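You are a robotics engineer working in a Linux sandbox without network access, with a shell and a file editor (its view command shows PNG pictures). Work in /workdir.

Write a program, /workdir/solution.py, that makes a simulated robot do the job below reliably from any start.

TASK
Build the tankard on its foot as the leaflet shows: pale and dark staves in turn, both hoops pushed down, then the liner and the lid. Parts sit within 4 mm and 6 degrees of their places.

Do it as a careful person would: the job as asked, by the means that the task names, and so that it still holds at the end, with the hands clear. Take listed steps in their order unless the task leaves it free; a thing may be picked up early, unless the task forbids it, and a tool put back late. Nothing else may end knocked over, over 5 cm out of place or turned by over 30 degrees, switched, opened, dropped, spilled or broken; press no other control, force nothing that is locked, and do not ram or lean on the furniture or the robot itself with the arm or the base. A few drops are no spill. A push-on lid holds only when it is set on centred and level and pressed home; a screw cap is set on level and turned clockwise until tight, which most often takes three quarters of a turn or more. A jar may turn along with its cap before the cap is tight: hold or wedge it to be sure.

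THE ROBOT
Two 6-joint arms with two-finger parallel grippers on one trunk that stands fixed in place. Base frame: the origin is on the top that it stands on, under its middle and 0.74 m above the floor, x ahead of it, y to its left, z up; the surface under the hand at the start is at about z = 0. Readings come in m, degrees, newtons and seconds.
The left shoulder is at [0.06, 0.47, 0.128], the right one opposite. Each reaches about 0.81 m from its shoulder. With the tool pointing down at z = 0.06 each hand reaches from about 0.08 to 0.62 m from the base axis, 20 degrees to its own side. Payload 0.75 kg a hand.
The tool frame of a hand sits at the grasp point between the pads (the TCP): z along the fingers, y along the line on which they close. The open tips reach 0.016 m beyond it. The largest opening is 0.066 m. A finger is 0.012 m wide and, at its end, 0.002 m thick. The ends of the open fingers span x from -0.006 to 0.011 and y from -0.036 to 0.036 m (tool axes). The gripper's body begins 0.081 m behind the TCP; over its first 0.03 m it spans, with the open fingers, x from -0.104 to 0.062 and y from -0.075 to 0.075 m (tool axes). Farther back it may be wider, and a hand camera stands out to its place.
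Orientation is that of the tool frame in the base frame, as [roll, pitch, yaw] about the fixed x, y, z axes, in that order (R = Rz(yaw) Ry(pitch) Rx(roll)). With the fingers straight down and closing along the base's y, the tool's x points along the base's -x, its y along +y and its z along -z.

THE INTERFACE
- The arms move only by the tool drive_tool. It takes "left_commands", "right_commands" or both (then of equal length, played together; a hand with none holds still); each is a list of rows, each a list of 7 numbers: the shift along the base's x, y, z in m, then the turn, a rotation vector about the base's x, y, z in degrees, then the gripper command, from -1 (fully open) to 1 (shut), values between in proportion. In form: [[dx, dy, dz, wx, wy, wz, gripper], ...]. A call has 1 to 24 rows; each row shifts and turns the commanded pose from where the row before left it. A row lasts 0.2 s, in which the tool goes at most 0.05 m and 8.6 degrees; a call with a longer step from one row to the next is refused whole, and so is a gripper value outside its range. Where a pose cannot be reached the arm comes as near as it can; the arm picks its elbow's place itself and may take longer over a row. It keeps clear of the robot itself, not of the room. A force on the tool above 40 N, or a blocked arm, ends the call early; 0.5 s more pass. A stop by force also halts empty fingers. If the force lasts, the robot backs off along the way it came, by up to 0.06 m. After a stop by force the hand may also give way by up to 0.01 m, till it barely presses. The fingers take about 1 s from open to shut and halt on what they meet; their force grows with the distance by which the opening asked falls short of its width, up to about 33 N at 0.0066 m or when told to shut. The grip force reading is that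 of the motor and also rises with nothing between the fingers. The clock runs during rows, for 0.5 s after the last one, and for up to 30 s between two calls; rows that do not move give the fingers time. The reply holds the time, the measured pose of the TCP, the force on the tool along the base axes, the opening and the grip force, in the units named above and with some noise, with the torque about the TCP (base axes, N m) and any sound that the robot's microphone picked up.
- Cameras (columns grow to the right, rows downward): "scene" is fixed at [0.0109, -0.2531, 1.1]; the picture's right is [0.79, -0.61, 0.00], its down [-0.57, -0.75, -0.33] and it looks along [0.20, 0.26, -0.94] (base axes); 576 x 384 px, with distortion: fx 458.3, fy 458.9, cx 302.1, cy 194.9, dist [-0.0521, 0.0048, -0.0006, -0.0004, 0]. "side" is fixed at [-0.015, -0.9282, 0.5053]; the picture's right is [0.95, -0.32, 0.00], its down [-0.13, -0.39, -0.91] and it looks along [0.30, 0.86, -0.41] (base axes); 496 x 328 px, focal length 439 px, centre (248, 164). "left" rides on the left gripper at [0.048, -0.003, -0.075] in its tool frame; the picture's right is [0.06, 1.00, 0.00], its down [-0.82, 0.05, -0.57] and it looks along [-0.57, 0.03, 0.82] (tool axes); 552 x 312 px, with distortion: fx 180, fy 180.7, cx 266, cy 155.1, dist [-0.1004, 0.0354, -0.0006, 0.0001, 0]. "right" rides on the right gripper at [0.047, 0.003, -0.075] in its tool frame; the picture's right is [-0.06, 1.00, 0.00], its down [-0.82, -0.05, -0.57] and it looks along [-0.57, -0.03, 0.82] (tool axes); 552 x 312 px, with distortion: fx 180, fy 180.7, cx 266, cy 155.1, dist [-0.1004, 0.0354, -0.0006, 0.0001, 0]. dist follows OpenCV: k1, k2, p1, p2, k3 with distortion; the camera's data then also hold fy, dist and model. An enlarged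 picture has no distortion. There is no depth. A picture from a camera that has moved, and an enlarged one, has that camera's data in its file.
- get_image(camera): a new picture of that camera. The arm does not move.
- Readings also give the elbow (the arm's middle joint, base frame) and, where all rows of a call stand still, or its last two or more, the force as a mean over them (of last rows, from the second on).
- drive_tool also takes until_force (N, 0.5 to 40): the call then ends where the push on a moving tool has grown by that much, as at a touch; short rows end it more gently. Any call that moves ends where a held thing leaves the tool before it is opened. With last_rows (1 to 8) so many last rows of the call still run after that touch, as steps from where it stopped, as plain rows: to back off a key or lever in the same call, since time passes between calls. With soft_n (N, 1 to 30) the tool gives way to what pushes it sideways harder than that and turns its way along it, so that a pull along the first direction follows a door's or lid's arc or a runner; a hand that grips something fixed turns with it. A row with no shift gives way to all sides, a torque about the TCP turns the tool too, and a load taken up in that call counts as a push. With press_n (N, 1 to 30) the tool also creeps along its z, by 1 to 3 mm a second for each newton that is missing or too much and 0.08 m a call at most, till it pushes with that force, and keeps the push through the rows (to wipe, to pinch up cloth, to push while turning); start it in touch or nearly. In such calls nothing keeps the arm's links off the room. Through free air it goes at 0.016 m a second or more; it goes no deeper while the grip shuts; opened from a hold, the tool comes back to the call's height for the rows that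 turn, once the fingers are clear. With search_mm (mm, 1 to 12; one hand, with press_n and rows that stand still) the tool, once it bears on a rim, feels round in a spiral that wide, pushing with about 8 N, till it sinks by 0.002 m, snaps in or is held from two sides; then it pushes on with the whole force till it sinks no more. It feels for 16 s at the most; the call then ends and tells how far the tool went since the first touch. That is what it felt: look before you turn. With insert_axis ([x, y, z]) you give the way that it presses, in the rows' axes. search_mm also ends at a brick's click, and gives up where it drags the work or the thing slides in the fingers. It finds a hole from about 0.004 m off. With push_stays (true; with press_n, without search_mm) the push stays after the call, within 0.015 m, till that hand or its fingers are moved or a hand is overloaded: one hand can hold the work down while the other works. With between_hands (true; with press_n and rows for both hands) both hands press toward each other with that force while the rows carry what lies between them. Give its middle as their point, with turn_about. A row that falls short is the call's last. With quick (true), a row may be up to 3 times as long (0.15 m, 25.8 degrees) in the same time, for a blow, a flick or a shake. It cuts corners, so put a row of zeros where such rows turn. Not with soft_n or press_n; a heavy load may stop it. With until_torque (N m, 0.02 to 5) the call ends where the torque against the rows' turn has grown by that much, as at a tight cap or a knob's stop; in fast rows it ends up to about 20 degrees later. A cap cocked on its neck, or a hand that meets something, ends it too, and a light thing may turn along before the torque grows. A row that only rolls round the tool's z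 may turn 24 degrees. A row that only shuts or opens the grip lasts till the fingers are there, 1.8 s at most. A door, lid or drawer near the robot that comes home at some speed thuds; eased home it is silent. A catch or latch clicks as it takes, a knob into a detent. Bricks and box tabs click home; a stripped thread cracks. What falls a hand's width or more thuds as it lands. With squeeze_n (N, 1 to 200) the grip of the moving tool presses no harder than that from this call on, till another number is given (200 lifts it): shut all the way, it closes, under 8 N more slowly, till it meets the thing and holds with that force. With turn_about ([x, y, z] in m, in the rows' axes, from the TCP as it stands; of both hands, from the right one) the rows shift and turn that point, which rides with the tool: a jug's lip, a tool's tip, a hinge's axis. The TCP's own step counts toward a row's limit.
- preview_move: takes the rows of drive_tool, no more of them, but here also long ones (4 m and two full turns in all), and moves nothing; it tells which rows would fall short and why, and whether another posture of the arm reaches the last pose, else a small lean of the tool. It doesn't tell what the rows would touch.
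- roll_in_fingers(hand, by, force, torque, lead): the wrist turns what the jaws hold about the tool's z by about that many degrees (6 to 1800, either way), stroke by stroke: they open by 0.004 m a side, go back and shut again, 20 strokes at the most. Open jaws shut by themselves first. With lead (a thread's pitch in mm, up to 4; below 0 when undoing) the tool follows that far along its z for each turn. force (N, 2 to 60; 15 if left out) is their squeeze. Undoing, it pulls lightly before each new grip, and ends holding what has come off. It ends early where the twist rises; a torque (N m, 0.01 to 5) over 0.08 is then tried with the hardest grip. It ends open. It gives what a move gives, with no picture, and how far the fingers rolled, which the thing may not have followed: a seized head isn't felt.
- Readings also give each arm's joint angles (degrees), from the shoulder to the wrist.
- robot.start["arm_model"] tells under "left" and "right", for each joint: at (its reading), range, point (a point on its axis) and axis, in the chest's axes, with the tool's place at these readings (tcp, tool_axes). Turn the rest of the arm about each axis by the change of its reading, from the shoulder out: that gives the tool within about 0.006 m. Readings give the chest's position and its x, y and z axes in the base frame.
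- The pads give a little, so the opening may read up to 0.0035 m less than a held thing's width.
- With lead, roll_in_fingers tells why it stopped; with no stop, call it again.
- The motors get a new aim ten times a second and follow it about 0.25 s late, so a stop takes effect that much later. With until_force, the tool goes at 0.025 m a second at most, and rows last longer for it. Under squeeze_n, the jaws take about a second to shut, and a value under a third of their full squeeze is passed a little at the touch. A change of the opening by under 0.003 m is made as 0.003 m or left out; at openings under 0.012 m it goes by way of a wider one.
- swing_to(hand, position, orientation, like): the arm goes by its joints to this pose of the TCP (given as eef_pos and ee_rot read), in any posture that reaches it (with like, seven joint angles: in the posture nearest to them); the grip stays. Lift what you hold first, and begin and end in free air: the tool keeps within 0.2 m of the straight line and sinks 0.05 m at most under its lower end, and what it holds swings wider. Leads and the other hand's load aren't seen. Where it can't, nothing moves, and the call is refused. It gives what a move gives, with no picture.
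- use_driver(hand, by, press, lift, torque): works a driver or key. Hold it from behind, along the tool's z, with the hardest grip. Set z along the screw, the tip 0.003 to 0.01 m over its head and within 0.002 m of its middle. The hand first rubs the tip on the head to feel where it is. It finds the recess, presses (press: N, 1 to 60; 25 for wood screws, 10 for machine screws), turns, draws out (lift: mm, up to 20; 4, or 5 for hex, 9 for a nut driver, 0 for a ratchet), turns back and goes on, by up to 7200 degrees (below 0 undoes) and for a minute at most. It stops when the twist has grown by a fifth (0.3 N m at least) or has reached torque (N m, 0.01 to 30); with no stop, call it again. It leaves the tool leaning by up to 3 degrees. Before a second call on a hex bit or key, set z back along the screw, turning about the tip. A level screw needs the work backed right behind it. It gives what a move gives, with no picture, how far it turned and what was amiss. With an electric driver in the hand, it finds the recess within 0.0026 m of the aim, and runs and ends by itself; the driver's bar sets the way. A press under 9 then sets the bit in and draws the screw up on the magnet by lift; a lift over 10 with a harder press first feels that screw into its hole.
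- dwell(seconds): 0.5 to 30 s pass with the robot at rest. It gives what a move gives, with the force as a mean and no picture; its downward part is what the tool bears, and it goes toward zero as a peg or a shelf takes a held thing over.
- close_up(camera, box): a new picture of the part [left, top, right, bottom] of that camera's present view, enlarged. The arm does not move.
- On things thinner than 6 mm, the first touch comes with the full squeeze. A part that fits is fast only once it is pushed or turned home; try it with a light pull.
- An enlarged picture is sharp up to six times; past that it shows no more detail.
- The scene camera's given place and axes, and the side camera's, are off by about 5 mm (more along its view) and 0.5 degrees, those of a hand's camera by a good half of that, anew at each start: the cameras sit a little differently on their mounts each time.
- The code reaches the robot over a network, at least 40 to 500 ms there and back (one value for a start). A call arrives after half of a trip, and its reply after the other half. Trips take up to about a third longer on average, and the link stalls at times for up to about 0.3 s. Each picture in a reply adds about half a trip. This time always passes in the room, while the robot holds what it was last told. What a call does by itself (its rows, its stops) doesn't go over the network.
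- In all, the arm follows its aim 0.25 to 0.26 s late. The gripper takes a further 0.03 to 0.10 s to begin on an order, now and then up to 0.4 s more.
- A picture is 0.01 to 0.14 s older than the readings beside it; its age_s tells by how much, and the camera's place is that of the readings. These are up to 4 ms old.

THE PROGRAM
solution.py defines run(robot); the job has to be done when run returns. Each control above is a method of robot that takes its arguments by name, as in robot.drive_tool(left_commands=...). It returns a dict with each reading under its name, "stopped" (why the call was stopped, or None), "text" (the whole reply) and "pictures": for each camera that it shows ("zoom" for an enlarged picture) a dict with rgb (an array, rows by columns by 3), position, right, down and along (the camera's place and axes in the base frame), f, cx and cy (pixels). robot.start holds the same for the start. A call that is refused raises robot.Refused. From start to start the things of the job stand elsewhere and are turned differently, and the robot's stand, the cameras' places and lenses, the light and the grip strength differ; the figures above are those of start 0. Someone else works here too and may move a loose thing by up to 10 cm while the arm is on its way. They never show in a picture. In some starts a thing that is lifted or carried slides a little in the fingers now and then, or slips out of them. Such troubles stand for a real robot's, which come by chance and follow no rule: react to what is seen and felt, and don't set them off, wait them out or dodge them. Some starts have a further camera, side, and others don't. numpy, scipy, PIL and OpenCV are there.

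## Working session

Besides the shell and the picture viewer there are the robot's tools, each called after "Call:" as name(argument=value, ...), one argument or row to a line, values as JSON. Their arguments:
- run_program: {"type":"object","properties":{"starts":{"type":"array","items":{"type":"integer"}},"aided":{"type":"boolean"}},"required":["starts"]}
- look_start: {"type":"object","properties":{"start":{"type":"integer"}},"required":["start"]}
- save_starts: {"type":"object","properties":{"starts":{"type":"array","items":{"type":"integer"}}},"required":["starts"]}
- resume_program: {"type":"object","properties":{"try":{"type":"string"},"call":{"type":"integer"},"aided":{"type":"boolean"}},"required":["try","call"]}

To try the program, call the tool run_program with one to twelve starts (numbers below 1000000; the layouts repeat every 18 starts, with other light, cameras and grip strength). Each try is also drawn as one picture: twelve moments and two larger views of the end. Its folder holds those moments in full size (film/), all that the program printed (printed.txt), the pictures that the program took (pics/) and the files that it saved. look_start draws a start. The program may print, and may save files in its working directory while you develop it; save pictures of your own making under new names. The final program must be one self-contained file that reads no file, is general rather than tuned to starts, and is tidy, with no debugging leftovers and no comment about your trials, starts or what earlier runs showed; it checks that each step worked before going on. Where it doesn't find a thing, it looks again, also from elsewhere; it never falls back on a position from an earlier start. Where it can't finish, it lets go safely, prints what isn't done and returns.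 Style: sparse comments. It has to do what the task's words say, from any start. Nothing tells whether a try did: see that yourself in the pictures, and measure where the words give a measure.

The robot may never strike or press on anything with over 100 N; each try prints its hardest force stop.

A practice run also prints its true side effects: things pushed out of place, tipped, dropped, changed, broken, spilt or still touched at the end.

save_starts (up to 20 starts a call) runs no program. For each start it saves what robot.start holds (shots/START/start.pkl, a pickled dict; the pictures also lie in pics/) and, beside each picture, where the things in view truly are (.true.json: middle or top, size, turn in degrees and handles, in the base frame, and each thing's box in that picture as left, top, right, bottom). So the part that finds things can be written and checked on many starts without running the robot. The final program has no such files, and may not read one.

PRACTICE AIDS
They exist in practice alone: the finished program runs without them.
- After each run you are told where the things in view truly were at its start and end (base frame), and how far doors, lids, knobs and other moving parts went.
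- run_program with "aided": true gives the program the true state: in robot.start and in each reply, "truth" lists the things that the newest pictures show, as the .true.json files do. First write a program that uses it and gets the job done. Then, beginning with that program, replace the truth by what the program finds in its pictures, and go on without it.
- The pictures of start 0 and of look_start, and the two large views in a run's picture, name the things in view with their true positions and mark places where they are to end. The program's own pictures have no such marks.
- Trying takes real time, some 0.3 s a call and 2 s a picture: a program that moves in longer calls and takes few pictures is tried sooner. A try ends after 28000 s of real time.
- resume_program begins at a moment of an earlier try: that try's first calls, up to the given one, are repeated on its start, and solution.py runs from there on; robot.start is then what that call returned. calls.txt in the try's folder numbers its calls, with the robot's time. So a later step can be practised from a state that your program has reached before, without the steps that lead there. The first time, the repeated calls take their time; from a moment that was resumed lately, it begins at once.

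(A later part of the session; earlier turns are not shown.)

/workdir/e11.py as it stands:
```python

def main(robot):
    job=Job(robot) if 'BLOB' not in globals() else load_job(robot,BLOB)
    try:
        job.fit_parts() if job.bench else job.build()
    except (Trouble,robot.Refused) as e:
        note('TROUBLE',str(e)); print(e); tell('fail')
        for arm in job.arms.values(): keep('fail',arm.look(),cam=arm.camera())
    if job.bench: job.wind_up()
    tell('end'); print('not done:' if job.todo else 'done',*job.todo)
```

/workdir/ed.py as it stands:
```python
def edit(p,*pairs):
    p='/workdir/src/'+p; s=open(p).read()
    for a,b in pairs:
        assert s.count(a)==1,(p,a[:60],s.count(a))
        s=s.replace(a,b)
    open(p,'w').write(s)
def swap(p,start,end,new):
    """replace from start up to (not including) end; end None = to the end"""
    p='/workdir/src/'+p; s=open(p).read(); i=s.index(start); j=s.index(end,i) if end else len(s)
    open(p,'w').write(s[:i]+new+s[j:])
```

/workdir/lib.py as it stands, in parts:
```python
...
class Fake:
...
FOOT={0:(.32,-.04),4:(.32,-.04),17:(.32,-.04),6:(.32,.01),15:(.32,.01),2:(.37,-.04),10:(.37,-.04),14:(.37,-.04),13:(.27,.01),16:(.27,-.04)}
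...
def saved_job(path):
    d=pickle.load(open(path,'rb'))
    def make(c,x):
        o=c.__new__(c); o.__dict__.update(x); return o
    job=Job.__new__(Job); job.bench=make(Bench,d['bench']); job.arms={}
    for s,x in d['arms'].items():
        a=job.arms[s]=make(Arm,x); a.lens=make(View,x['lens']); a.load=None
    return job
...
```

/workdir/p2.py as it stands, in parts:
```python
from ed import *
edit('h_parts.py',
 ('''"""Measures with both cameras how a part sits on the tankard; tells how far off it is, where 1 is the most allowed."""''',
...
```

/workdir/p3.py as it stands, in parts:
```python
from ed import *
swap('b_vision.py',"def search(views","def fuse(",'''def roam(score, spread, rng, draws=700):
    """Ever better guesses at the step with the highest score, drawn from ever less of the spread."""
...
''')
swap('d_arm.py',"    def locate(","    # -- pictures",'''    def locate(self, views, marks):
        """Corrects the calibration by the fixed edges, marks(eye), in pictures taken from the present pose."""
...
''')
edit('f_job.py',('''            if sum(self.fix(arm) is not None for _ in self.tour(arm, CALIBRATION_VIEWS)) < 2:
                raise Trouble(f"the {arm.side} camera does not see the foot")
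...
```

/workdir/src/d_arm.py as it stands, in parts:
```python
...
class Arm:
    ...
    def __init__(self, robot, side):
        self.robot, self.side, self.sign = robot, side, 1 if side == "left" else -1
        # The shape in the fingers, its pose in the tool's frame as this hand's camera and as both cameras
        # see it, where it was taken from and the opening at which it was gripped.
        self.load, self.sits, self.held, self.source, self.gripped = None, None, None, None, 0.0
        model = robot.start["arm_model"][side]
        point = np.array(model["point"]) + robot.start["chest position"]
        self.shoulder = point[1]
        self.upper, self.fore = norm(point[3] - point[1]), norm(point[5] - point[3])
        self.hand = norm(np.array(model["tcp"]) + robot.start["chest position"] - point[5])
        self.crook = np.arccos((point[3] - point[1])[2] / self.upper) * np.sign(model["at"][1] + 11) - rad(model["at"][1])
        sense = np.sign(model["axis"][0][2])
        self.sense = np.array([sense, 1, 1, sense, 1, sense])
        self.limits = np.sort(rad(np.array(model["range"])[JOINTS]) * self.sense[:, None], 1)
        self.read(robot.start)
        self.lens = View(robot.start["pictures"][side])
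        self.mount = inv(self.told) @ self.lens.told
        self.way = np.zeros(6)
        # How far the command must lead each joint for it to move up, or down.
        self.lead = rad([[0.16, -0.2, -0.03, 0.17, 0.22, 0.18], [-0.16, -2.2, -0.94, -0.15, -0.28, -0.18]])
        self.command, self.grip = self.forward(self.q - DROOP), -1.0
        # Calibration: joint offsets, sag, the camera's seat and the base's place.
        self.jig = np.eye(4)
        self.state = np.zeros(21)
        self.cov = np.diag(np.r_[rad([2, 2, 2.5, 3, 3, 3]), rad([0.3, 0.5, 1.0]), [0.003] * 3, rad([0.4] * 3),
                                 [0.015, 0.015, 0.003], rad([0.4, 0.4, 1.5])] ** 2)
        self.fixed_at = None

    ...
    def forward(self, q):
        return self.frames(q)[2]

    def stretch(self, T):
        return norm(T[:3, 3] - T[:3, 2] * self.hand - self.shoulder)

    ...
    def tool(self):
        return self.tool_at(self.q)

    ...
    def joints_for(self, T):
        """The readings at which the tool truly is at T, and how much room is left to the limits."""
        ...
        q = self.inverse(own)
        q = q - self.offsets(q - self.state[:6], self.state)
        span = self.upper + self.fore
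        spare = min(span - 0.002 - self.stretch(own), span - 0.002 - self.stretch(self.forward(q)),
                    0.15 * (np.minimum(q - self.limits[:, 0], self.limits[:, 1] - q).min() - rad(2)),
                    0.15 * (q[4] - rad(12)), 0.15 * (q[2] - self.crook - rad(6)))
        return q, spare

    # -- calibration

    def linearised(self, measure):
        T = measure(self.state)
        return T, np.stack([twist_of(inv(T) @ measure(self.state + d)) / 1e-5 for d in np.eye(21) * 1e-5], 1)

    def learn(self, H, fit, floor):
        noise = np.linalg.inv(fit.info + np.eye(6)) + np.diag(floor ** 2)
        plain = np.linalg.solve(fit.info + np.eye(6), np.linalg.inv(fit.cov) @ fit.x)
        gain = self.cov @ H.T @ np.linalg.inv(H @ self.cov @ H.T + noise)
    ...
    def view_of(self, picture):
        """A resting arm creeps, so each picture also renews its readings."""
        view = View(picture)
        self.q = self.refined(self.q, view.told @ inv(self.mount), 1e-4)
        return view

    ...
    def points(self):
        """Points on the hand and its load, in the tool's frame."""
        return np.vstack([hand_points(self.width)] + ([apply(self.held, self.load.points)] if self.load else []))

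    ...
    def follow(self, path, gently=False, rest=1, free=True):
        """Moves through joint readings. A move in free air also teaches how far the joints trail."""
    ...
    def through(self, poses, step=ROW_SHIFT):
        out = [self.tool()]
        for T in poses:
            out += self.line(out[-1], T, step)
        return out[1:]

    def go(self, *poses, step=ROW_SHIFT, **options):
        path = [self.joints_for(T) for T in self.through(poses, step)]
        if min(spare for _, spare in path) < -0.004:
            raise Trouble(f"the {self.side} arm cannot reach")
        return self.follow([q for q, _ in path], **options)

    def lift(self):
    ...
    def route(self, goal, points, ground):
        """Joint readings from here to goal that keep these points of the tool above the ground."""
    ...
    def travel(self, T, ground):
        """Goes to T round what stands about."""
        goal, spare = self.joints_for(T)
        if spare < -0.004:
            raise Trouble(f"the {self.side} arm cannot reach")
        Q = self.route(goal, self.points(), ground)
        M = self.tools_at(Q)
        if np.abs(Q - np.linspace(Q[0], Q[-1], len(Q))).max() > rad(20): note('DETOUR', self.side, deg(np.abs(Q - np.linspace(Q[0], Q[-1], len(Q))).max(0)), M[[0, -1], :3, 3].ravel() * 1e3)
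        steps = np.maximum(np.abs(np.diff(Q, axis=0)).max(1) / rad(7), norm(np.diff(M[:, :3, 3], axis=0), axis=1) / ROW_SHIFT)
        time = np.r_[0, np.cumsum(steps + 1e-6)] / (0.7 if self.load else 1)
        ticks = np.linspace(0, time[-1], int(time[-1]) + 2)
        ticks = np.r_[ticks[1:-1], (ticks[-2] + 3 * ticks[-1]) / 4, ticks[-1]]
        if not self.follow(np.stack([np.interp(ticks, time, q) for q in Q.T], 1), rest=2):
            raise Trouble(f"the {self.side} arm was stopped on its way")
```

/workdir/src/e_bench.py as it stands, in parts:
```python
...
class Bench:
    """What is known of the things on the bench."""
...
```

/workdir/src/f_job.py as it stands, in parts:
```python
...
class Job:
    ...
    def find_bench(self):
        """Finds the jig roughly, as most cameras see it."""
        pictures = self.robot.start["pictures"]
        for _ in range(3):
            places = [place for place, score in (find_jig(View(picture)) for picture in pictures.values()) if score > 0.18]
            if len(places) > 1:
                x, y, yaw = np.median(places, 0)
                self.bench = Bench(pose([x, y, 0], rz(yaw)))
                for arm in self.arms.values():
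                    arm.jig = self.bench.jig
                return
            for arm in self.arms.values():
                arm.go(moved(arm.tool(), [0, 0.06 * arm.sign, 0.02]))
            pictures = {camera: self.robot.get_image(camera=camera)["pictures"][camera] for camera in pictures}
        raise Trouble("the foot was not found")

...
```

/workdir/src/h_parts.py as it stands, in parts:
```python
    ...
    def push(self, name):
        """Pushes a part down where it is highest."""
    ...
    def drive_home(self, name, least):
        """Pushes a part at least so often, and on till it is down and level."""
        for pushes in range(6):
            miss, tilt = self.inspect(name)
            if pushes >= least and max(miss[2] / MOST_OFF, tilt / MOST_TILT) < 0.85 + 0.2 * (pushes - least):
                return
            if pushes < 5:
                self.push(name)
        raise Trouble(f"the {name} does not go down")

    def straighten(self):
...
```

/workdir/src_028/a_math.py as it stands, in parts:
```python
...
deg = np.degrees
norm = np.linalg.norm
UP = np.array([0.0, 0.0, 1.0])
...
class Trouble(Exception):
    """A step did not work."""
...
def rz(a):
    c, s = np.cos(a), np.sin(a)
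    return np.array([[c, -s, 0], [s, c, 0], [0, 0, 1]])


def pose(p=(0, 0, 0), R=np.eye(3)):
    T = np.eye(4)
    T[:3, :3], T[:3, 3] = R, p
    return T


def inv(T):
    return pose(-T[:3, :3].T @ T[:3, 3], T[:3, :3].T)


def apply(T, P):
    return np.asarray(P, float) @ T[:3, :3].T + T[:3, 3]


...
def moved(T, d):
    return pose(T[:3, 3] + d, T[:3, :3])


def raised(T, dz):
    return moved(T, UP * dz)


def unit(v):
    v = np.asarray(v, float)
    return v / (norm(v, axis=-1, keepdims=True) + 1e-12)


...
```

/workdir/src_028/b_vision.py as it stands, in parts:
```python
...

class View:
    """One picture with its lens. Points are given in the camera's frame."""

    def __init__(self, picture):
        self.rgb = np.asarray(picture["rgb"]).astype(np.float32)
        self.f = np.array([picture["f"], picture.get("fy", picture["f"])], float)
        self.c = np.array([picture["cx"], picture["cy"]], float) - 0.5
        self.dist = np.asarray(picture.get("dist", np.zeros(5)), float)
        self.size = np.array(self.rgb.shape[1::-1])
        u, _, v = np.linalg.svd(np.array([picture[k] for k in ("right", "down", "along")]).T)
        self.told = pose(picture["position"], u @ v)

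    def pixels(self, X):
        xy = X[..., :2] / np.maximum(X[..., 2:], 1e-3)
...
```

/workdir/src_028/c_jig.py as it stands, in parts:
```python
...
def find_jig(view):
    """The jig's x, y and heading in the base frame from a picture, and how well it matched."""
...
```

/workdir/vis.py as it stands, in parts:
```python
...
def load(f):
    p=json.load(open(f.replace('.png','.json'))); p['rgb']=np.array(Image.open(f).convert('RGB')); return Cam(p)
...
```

View /workdir/v/a.png

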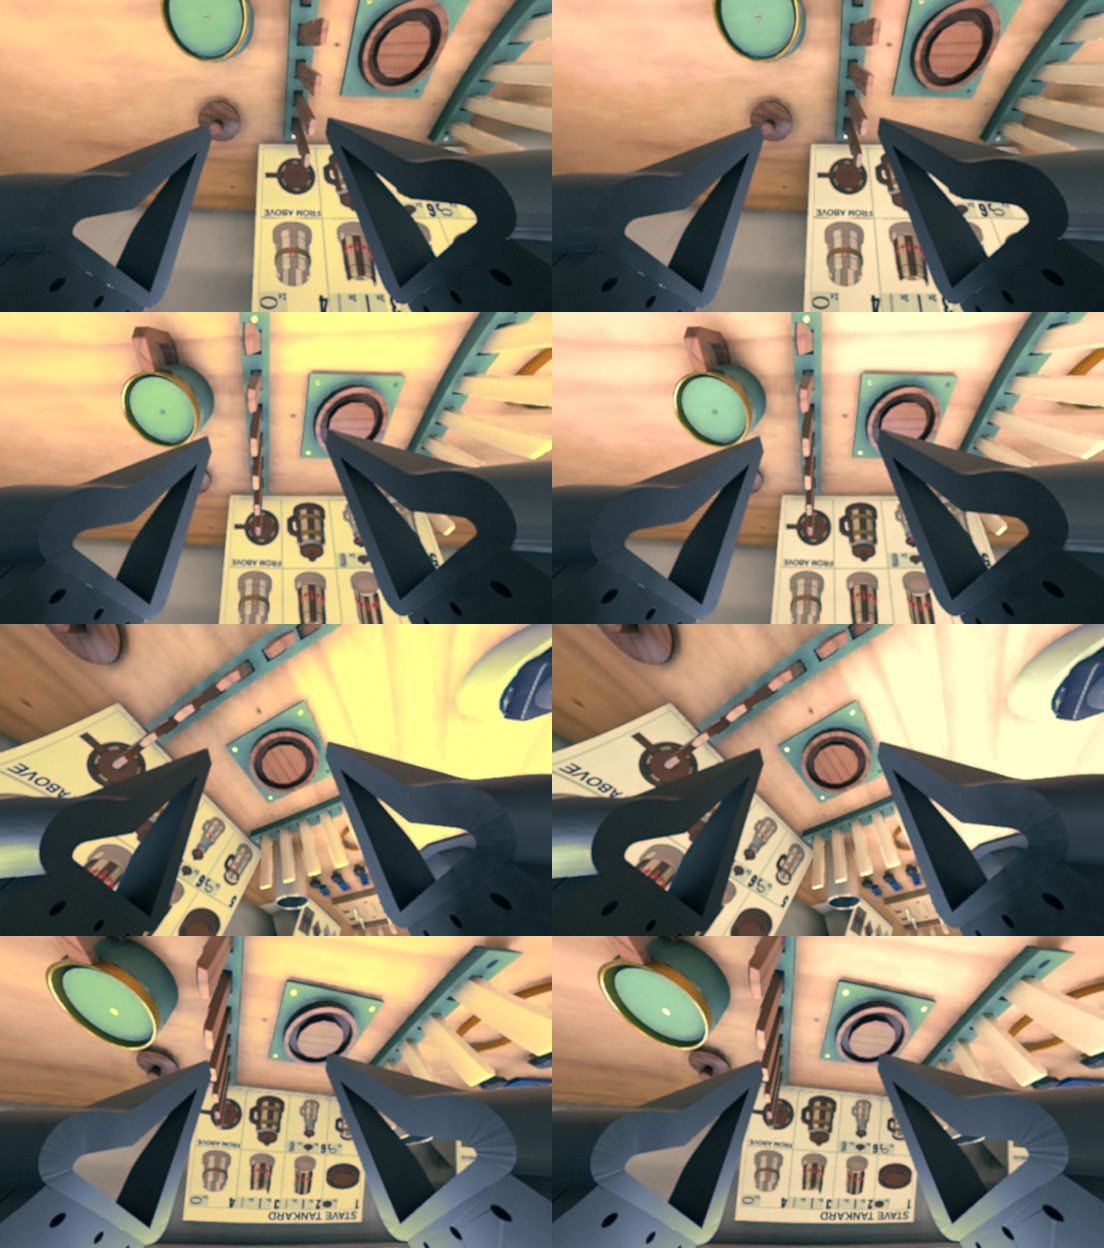

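```bash
cd /workdir; export OMP_NUM_THREADS=1; python3 - <<'E'
from lib import *
t=np.load('runs/037_start82/trace.npy')
for r in t:
    if 399<=r[0]<=421 and r[1]==1: print(int(r[0]),int(r[1]),np.degrees(r[2:8]).round(1),np.degrees(r[8:14]).round(1),r[14:17])
job=saved_job('runs/037_start82/job.pkl'); a=job.arms[1]; a.q=t[t[:,0]==415][0,8:14]
T=a.tool(); print(T[:3,3],deg(a.state[:9]))
for z in (0,.012,.024,.036): q,s=a.joints_for(raised(T,z)); print(z,deg(q),s*1e3, a.stretch(a.forward(q)))
t=np.load('runs/037_start91/trace.npy')
for r in t:
    if 158<=r[0]<=166 and r[1]==1: print(int(r[0]),int(r[1]),np.degrees(r[2:8]).round(1),np.degrees(r[8:14]).round(1),r[14:17])
E
```

```text
399 1 [-59.1  45.9  26.5  -2.  104.3  94.1] [-58.5  44.6  30.1  -2.2 102.8  89. ] [-13.   21.5  -9.1]
400 1 [-59.1  45.9  26.5  -2.  104.3  94.1] [-58.8  46.   27.9  -2.2 103.9  93.8] [-5.3 11.  -2.8]
407 1 [-59.1  42.   31.2  -2.6 101.1  94.1] [-58.9  44.9  31.3  -2.6 101.3  94.1] [ 17.2 -26.9   7.2]
408 1 [-58.7  39.1  37.6  -2.6  96.3  94. ] [-58.9  41.7  38.1  -2.4  96.2  93.9] [ 15.5 -27.1   7.3]
409 1 [-58.7  39.1  37.6  -2.7  96.3  94. ] [-58.9  41.6  38.2  -2.5  96.5  93.7] [-0.6 -2.2 -5.4]
410 1 [-58.7  39.6  37.2  -2.7  96.6  94. ] [-58.9  42.6  37.2  -2.7  97.1  93.7] [  9.5 -14.7  -0.1]
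411 1 [-58.7  43.6  37.2  -2.7  96.6  94. ] [-58.9  44.1  37.7  -2.6  96.6  93.8] [-8.2 12.5 -4.1]
415 1 [-58.7  43.6  37.2  -2.7  96.6  94. ] [-58.8  44.6  36.7  -2.7  97.4  93.8] [-14.9  23.8  -8. ]
419 1 [-40.8 -19.1 109.6  -2.1  84.4 -38.5] [-41.1 -18.1 109.8  -2.   84.5 -38.4] [ 7.2 -7.1  5.1]
[-0.03  0.04  0.14] [-0.47  0.19  0.08  2.14  2.7  -3.07 -0.09 -0.07 -0.14]
0 [-58.82  44.63  36.72  -2.66  97.41  93.79] 12.928718731300858 0.5909885628020678
0.012 [-58.82  45.64  32.51  -2.67 100.61  93.75] 8.421526074659402 0.5954957554587093
0.024 [-58.83  47.33  26.97  -2.68 104.46  93.71] 3.7087364067162065 0.6002085451266524
0.036 [-58.83  51.17  17.11  -2.7  110.48  93.65] -1.2030032950672842 0.6051202848284359
158 1 [-46.4  29.8  59.8 -19.2  69.1  46.9] [-46.5  32.3  60.1 -18.9  69.3  47. ] [ 16.8 -17.3   3.3]
159 1 [-46.4  29.8  59.8 -19.3  69.1  47. ] [-46.5  32.1  60.6 -18.9  69.   47.1] [ 14.4 -15.    1.2]
160 1 [-46.4  33.8  59.8 -19.3  69.1  47. ] [-46.3  33.5  60.6 -19.5  69.   47.2] [-7.4  8.4  0.2]
161 1 [-46.5  30.9  62.6 -19.3  66.3  48.6] [-46.4  32.6  62.4 -19.5  67.   48. ] [ 12.4 -13.    7.2]
162 1 [-46.5  34.   62.6 -19.3  66.3  48.6] [-46.5  32.3  63.2 -19.9  66.   48.5] [-1.1  1.6 15.9]
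163 1 [-46.5  34.   62.6 -19.3  66.3  48.6] [-46.5  32.3  63.1 -20.   66.   48.5] [ 2.1 -0.3  1.4]
164 1 [-46.5  31.4  62.7 -20.   66.   48.5] [-46.5  32.3  63.1 -20.   65.7  48.5] [ 9.3 -9.5  7.2]
165 1 [-45.7  28.1  58.5 -19.4  71.3  47.1] [-45.8  30.9  59.2 -19.6  71.2  47.5] [ 0.1 -0.2 -6.9]
```

```bash
cd /workdir; export OMP_NUM_THREADS=1; python3 - <<'E'
from ed import *
edit('b_vision.py',
('''class View:
    """One picture with its lens. Points are given in the camera's frame."""

    def __init__(self, picture):
        self.rgb = np.asarray(picture["rgb"]).astype(np.float32)
''','''BENCH_COLOUR = np.array([1.29, 1, 0.805], np.float32)


def white_balance(rgb):
    """Gains that undo a strong colour cast, from a picture that has the bench in its upper third."""
    bench = rgb[:len(rgb) // 3].reshape(-1, 3)
    bench = bench[(bench.max(1) < 250) & (bench.min(1) > 20)]
    cast = np.log(np.median(bench / bench[:, 1:2], 0) / BENCH_COLOUR) if len(bench) else np.zeros(3, np.float32)
    return np.exp(-cast * np.clip(np.abs(cast).max() / 0.1 - 1.2, 0, 1))


class View:
    """One picture with its lens. Points are given in the camera's frame."""

    def __init__(self, picture, gains=1):
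        self.rgb = raw = np.asarray(picture["rgb"]).astype(np.float32)
        if np.any(gains != 1):
            glare = (raw * gains / BENCH_COLOUR).max(-1, keepdims=True) * BENCH_COLOUR
            self.rgb = np.where(raw > 245, glare, raw * gains).clip(0, 255)
'''))
edit('d_arm.py',
("""        self.mount = inv(self.told) @ self.lens.told
""","""        self.mount, self.gains = inv(self.told) @ self.lens.told, white_balance(self.lens.rgb)
"""),
("        view = View(picture)\n","        view = View(picture, self.gains)\n"),
("""    # -- calibration
""","""    def joints_near(self, T):
        \"\"\"The readings for T or, if that is just out of reach, for a pose a little nearer to the shoulder.\"\"\"
        inward = unit(apply(inv(self.jig), self.shoulder) - apply(T, -UP * self.hand))
        for shift in np.arange(0, 0.01, 0.001):
            q, spare = self.joints_for(moved(T, inward * shift))
            if spare > -0.004:
                return q
        raise Trouble(f"the {self.side} arm cannot reach")

    # -- calibration
"""),
("""        path = [self.joints_for(T) for T in self.through(poses, step)]
        if min(spare for _, spare in path) < -0.004:
            raise Trouble(f"the {self.side} arm cannot reach")
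        return self.follow([q for q, _ in path], **options)
""","""        return self.follow([self.joints_near(T) for T in self.through(poses, step)], **options)
"""),
("""        goal, spare = self.joints_for(T)
        if spare < -0.004:
            raise Trouble(f"the {self.side} arm cannot reach")
        Q = self.route(goal, self.points(), ground)
""","""        Q = self.route(self.joints_near(T), self.points(), ground)
"""))
edit('h_parts.py',
("""            if pushes < 5:
                self.push(name)
""","""            if pushes < 5:
                with contextlib.suppress(Trouble):
                    self.push(name)
"""))
E
grep -h "PLAN plain" runs/037*/log.txt runs/028*/log.txt | cut -c1-80;  grep -h "PLAN liner" runs/037*/log.txt | cut -c1-80; grep -h "\] seat" runs/037*/log.txt | awk 'NF>12' | sed 's/\[ */[/g; s/[][]/ /g' | awk '{print int($5+0.5)}' | sort -n | uniq -c | tr '\n' ';'
```

```text
[399] PLAN plain hoop 11.20 left 0.00 -165.00 [-43.15  20.87]
[389] PLAN plain hoop 40.83 left 0.00 -105.01 [-26.93  39.65]
[417] PLAN plain hoop 22.93 left 0.00 -105.01 [-43.15  20.87]
[379] PLAN plain hoop 8.51 left 0.00 -120.00 [-43.15  20.87]
[356] PLAN plain hoop 16.69 left 0.00 -120.03 [-45.27 -15.75]
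[393] PLAN plain hoop 40.17 left 20.00 -165.00 [-45.84 -13.6 ]
[350] PLAN plain hoop 20.17 left 0.00 75.00 [26.93 39.65]
[396] PLAN plain hoop 11.07 left 0.00 14.93 [15.75 45.27]
[353] PLAN plain hoop 24.73 left 0.00 -120.04 [-26.93  39.65]
[416] PLAN plain hoop 12.32 left 0.00 -165.00 [-43.15  20.87]
[397] PLAN plain hoop 40.47 left 20.00 -135.00 [-45.84 -13.6 ]
[373] PLAN plain hoop 16.40 left 0.00 -177.37 [-43.15  20.87]
[373] PLAN plain hoop 16.67 left 0.00 -146.97 [-26.93  39.65]
[416] PLAN plain hoop 11.42 left 0.00 -161.84 [-43.15  20.87]
[374] PLAN plain hoop 49.92 left 20.00 -122.32 [-45.84 -13.6 ]
[407] PLAN plain hoop 17.07 left 0.00 -91.88 [-43.15  20.87]
[434] PLAN plain hoop 6.88 left 0.00 -130.14 [-47.8  -3.5]
[423] PLAN plain hoop 13.05 left 0.00 -168.57 [-43.15  20.87]
[373] PLAN plain hoop 8.25 left 0.00 -132.05 [-43.15  20.87]
[317] PLAN plain hoop 15.30 left 0.00 -115.78 [-45.27 -15.75]
[354] PLAN plain hoop 5.18 left 0.00 -165.59 [-45.27 -15.75]
[365] PLAN plain hoop 17.14 left 0.00 73.95 [26.93 39.65]
[403] PLAN plain hoop 15.97 left 0.00 71.86 [26.93 39.65]
[441] PLAN plain hoop 18.24 left 0.00 72.31 [26.93 39.65]
[564] PLAN liner 29.79 left 25.00 -120.00 [-30.81 -10.57]
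[565] PLAN liner 30.24 left 30.00 -165.00 [-27.02 -18.2 ]
[522] PLAN liner 28.50 left 25.00 -120.00 [-30.81 -10.57]
[531] PLAN liner 15.50 left 15.00 60.00 [29.44 14.01]
[538] PLAN liner 41.02 left 40.00 -135.00 [-26.7  -18.75]
[522] PLAN liner 21.80 left 20.00 60.00 [18.3  26.96]
[560] PLAN liner 26.39 left 25.00 75.00 [24.56 21.4 ]
[501] PLAN liner 32.59 left 30.00 -135.00 [-30.81 -10.58]
[566] PLAN liner 30.62 left 30.00 -120.00 [-27.02 -18.2 ]
[553] PLAN liner 40.16 left 35.00 60.00 [24.71 21.25]
[578] PLAN liner 40.27 left 35.00 60.00 [24.71 21.25]
     50 0;     19 1;      3 2;      1 3;      1 5;      1 6;      1 7;      1 9;      1 10;      1 11;
```

```bash
cd /workdir; export OMP_NUM_THREADS=1; cat > t42.py <<'E'
from lib import *
ns=[89]+list(range(1000,1099))[int(sys.argv[1])::2]
for n in ns:
    f=Fake(n); F=np.array(FOOT.get(n%18,(.37,.01))); res={}
    for c,p in f.start['pictures'].items():
        g=white_balance(np.asarray(p['rgb']).astype(np.float32)) if c in('left','right') else 1
        pl,s=find_jig(View(p,g)); res[c]=(np.r_[(pl[:2]-F)*1e3,deg(pl[2])],s,g)
    ok=[v[0] for c,v in res.items() if v[1]>.18 and c!='side']
    e=np.median(ok,0) if len(ok)>1 else np.full(3,np.nan)
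    pickle.dump(res,open(f'/tmp/fj_{n}.pkl','wb'))
    if not(norm(e[:2])<18 and abs(e[2])<3) or n==89: print(n,e,{c:(v[0].round(0).tolist(),round(float(v[1]),2)) for c,v in res.items()})
E
(timeout 550 python3 t42.py 0 & timeout 550 python3 t42.py 1; wait) | cut -c1-220; python3 - <<'E'
import glob,pickle,numpy as np
R=[pickle.load(open(f,'rb')) for f in glob.glob('/tmp/fj_*.pkl')]; print(len(R))
for c in ('scene','side','left','right'):
    e=np.array([np.r_[np.hypot(*r[c][0][:2]),abs(r[c][0][2]),r[c][1]] for r in R]); print(c,np.percentile(e,[0,10,50,90,100],axis=0).T.round(2).tolist())
print(sum(np.any(r[c][2]!=1) for r in R for c in('left','right')))
E
```

```text
89 [ 2.    8.   -2.29] {'scene': ([2.0, 8.0, 0.0], 0.45), 'right': ([14.0, 8.0, -3.0], 0.47), 'left': ([2.0, -8.0, -2.0], 0.37), 'side': ([-10.0, 16.0, 0.0], 0.44)}
1038 [ 0.   -2.    3.44] {'scene': ([-8.0, 6.0, 0.0], 0.34), 'right': ([0.0, -2.0, 3.0], 0.27), 'left': ([0.0, -6.0, 3.0], 0.4), 'side': ([-8.0, 26.0, 0.0], 0.37)}
1052 [ 4.   10.    3.44] {'scene': ([4.0, 10.0, 0.0], 0.46), 'right': ([4.0, 10.0, 3.0], 0.39), 'left': ([0.0, -26.0, 3.0], 0.44), 'side': ([-4.0, -14.0, 0.0], 0.41)}
1056 [  0.   -10.     3.44] {'scene': ([-8.0, -6.0, 0.0], 0.41), 'right': ([0.0, -10.0, 3.0], 0.34), 'left': ([8.0, -10.0, 3.0], 0.44), 'side': ([0.0, 26.0, -1.0], 0.32)}
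1074 [-4.   -6.    3.44] {'scene': ([0.0, 6.0, 0.0], 0.42), 'right': ([-4.0, -18.0, 3.0], 0.3), 'left': ([-4.0, -6.0, 3.0], 0.4), 'side': ([16.0, 14.0, 0.0], 0.27)}
1092 [ 4.   -6.    3.44] {'scene': ([4.0, -2.0, 0.0], 0.4), 'right': ([4.0, -22.0, 3.0], 0.33), 'left': ([0.0, -6.0, 5.0], 0.45), 'side': ([0.0, 26.0, 0.0], 0.47)}
89 [ 2.    8.   -2.29] {'scene': ([2.0, 8.0, 0.0], 0.45), 'right': ([14.0, 8.0, -3.0], 0.47), 'left': ([2.0, -8.0, -2.0], 0.37), 'side': ([-10.0, 16.0, 0.0], 0.44)}
1013 [ 8.   10.   -5.73] {'scene': ([8.0, 10.0, 0.0], 0.46), 'right': ([0.0, -2.0, -6.0], 0.4), 'left': ([8.0, 22.0, -8.0], 0.22), 'side': ([-4.0, -2.0, -1.0], 0.32)}
1021 [-12. -14.   0.] {'scene': ([-8.0, -10.0, 0.0], 0.46), 'right': ([132.0, -6.0, 8.0], 0.07), 'left': ([-16.0, -18.0, 0.0], 0.33), 'side': ([-12.0, -30.0, -1.0], 0.44)}
1031 [ 4.    6.   -3.44] {'scene': ([-4.0, 6.0, 1.0], 0.33), 'right': ([4.0, 2.0, -5.0], 0.46), 'left': ([8.0, 18.0, -3.0], 0.27), 'side': ([4.0, 2.0, 0.0], 0.34)}
1047 [-12.     6.     3.44] {'scene': ([-12.0, 6.0, 0.0], 0.39), 'right': ([-24.0, 18.0, 7.0], 0.43), 'left': ([0.0, 2.0, 3.0], 0.38), 'side': ([4.0, 22.0, 0.0], 0.35)}
1083 [ 4.   10.    3.44] {'scene': ([4.0, 10.0, 0.0], 0.4), 'right': ([-20.0, 14.0, 6.0], 0.5), 'left': ([8.0, 6.0, 3.0], 0.34), 'side': ([-8.0, 10.0, -1.0], 0.31)}
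1085 [ 0.   10.   -3.44] {'scene': ([0.0, 6.0, 0.0], 0.42), 'right': ([-8.0, 10.0, -3.0], 0.45), 'left': ([8.0, 26.0, -8.0], 0.29), 'side': ([-12.0, 30.0, 0.0], 0.44)}
1093 [-10.   -16.    -0.57] {'scene': ([-4.0, -18.0, 0.0], 0.46), 'right': ([104.0, -2.0, 14.0], 0.07), 'left': ([-16.0, -14.0, -1.0], 0.35), 'side': ([4.0, 18.0, 0.0], 0.49)}
100
scene [[0.0, 3.8, 8.25, 16.01, 30.27], [0.0, 0.0, 0.0, 1.15, 2.29], [0.3, 0.35, 0.44, 0.49, 0.55]]
side [[0.0, 8.14, 16.31, 27.2, 125.54], [0.0, 0.0, 0.0, 1.15, 5.73], [0.18, 0.24, 0.42, 0.51, 0.54]]
left [[2.0, 4.47, 12.81, 25.65, 34.41], [0.0, 0.0, 2.29, 3.44, 8.02], [0.2, 0.29, 0.38, 0.45, 0.51]]
right [[2.0, 5.54, 14.0, 30.0, 132.14], [0.0, 1.15, 2.29, 5.73, 13.75], [0.05, 0.22, 0.37, 0.46, 0.52]]
2
```

```bash
cd /workdir; export OMP_NUM_THREADS=1; python3 - <<'E'
from ed import *
edit('f_job.py',
("""            places = [place for place, score in (find_jig(View(picture)) for picture in pictures.values()) if score > 0.18]
            if len(places) > 1:
                x, y, yaw = np.median(places, 0)
                self.bench = Bench(pose([x, y, 0], rz(yaw)))
""","""            gains = {arm.side: arm.gains for arm in self.arms.values()}
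            found = {camera: find_jig(View(picture, gains.get(camera, 1))) for camera, picture in pictures.items()}
            places = {camera: place for camera, (place, score) in found.items() if score > 0.18}
            if len(places) > 1:
                middle = np.median(list(places.values()), 0)
                self.bench = Bench(pose([*middle[:2], 0], rz(places.get("scene", middle)[2])))
"""))
E
./mk.sh e11.py
```

```text
(no output)
```

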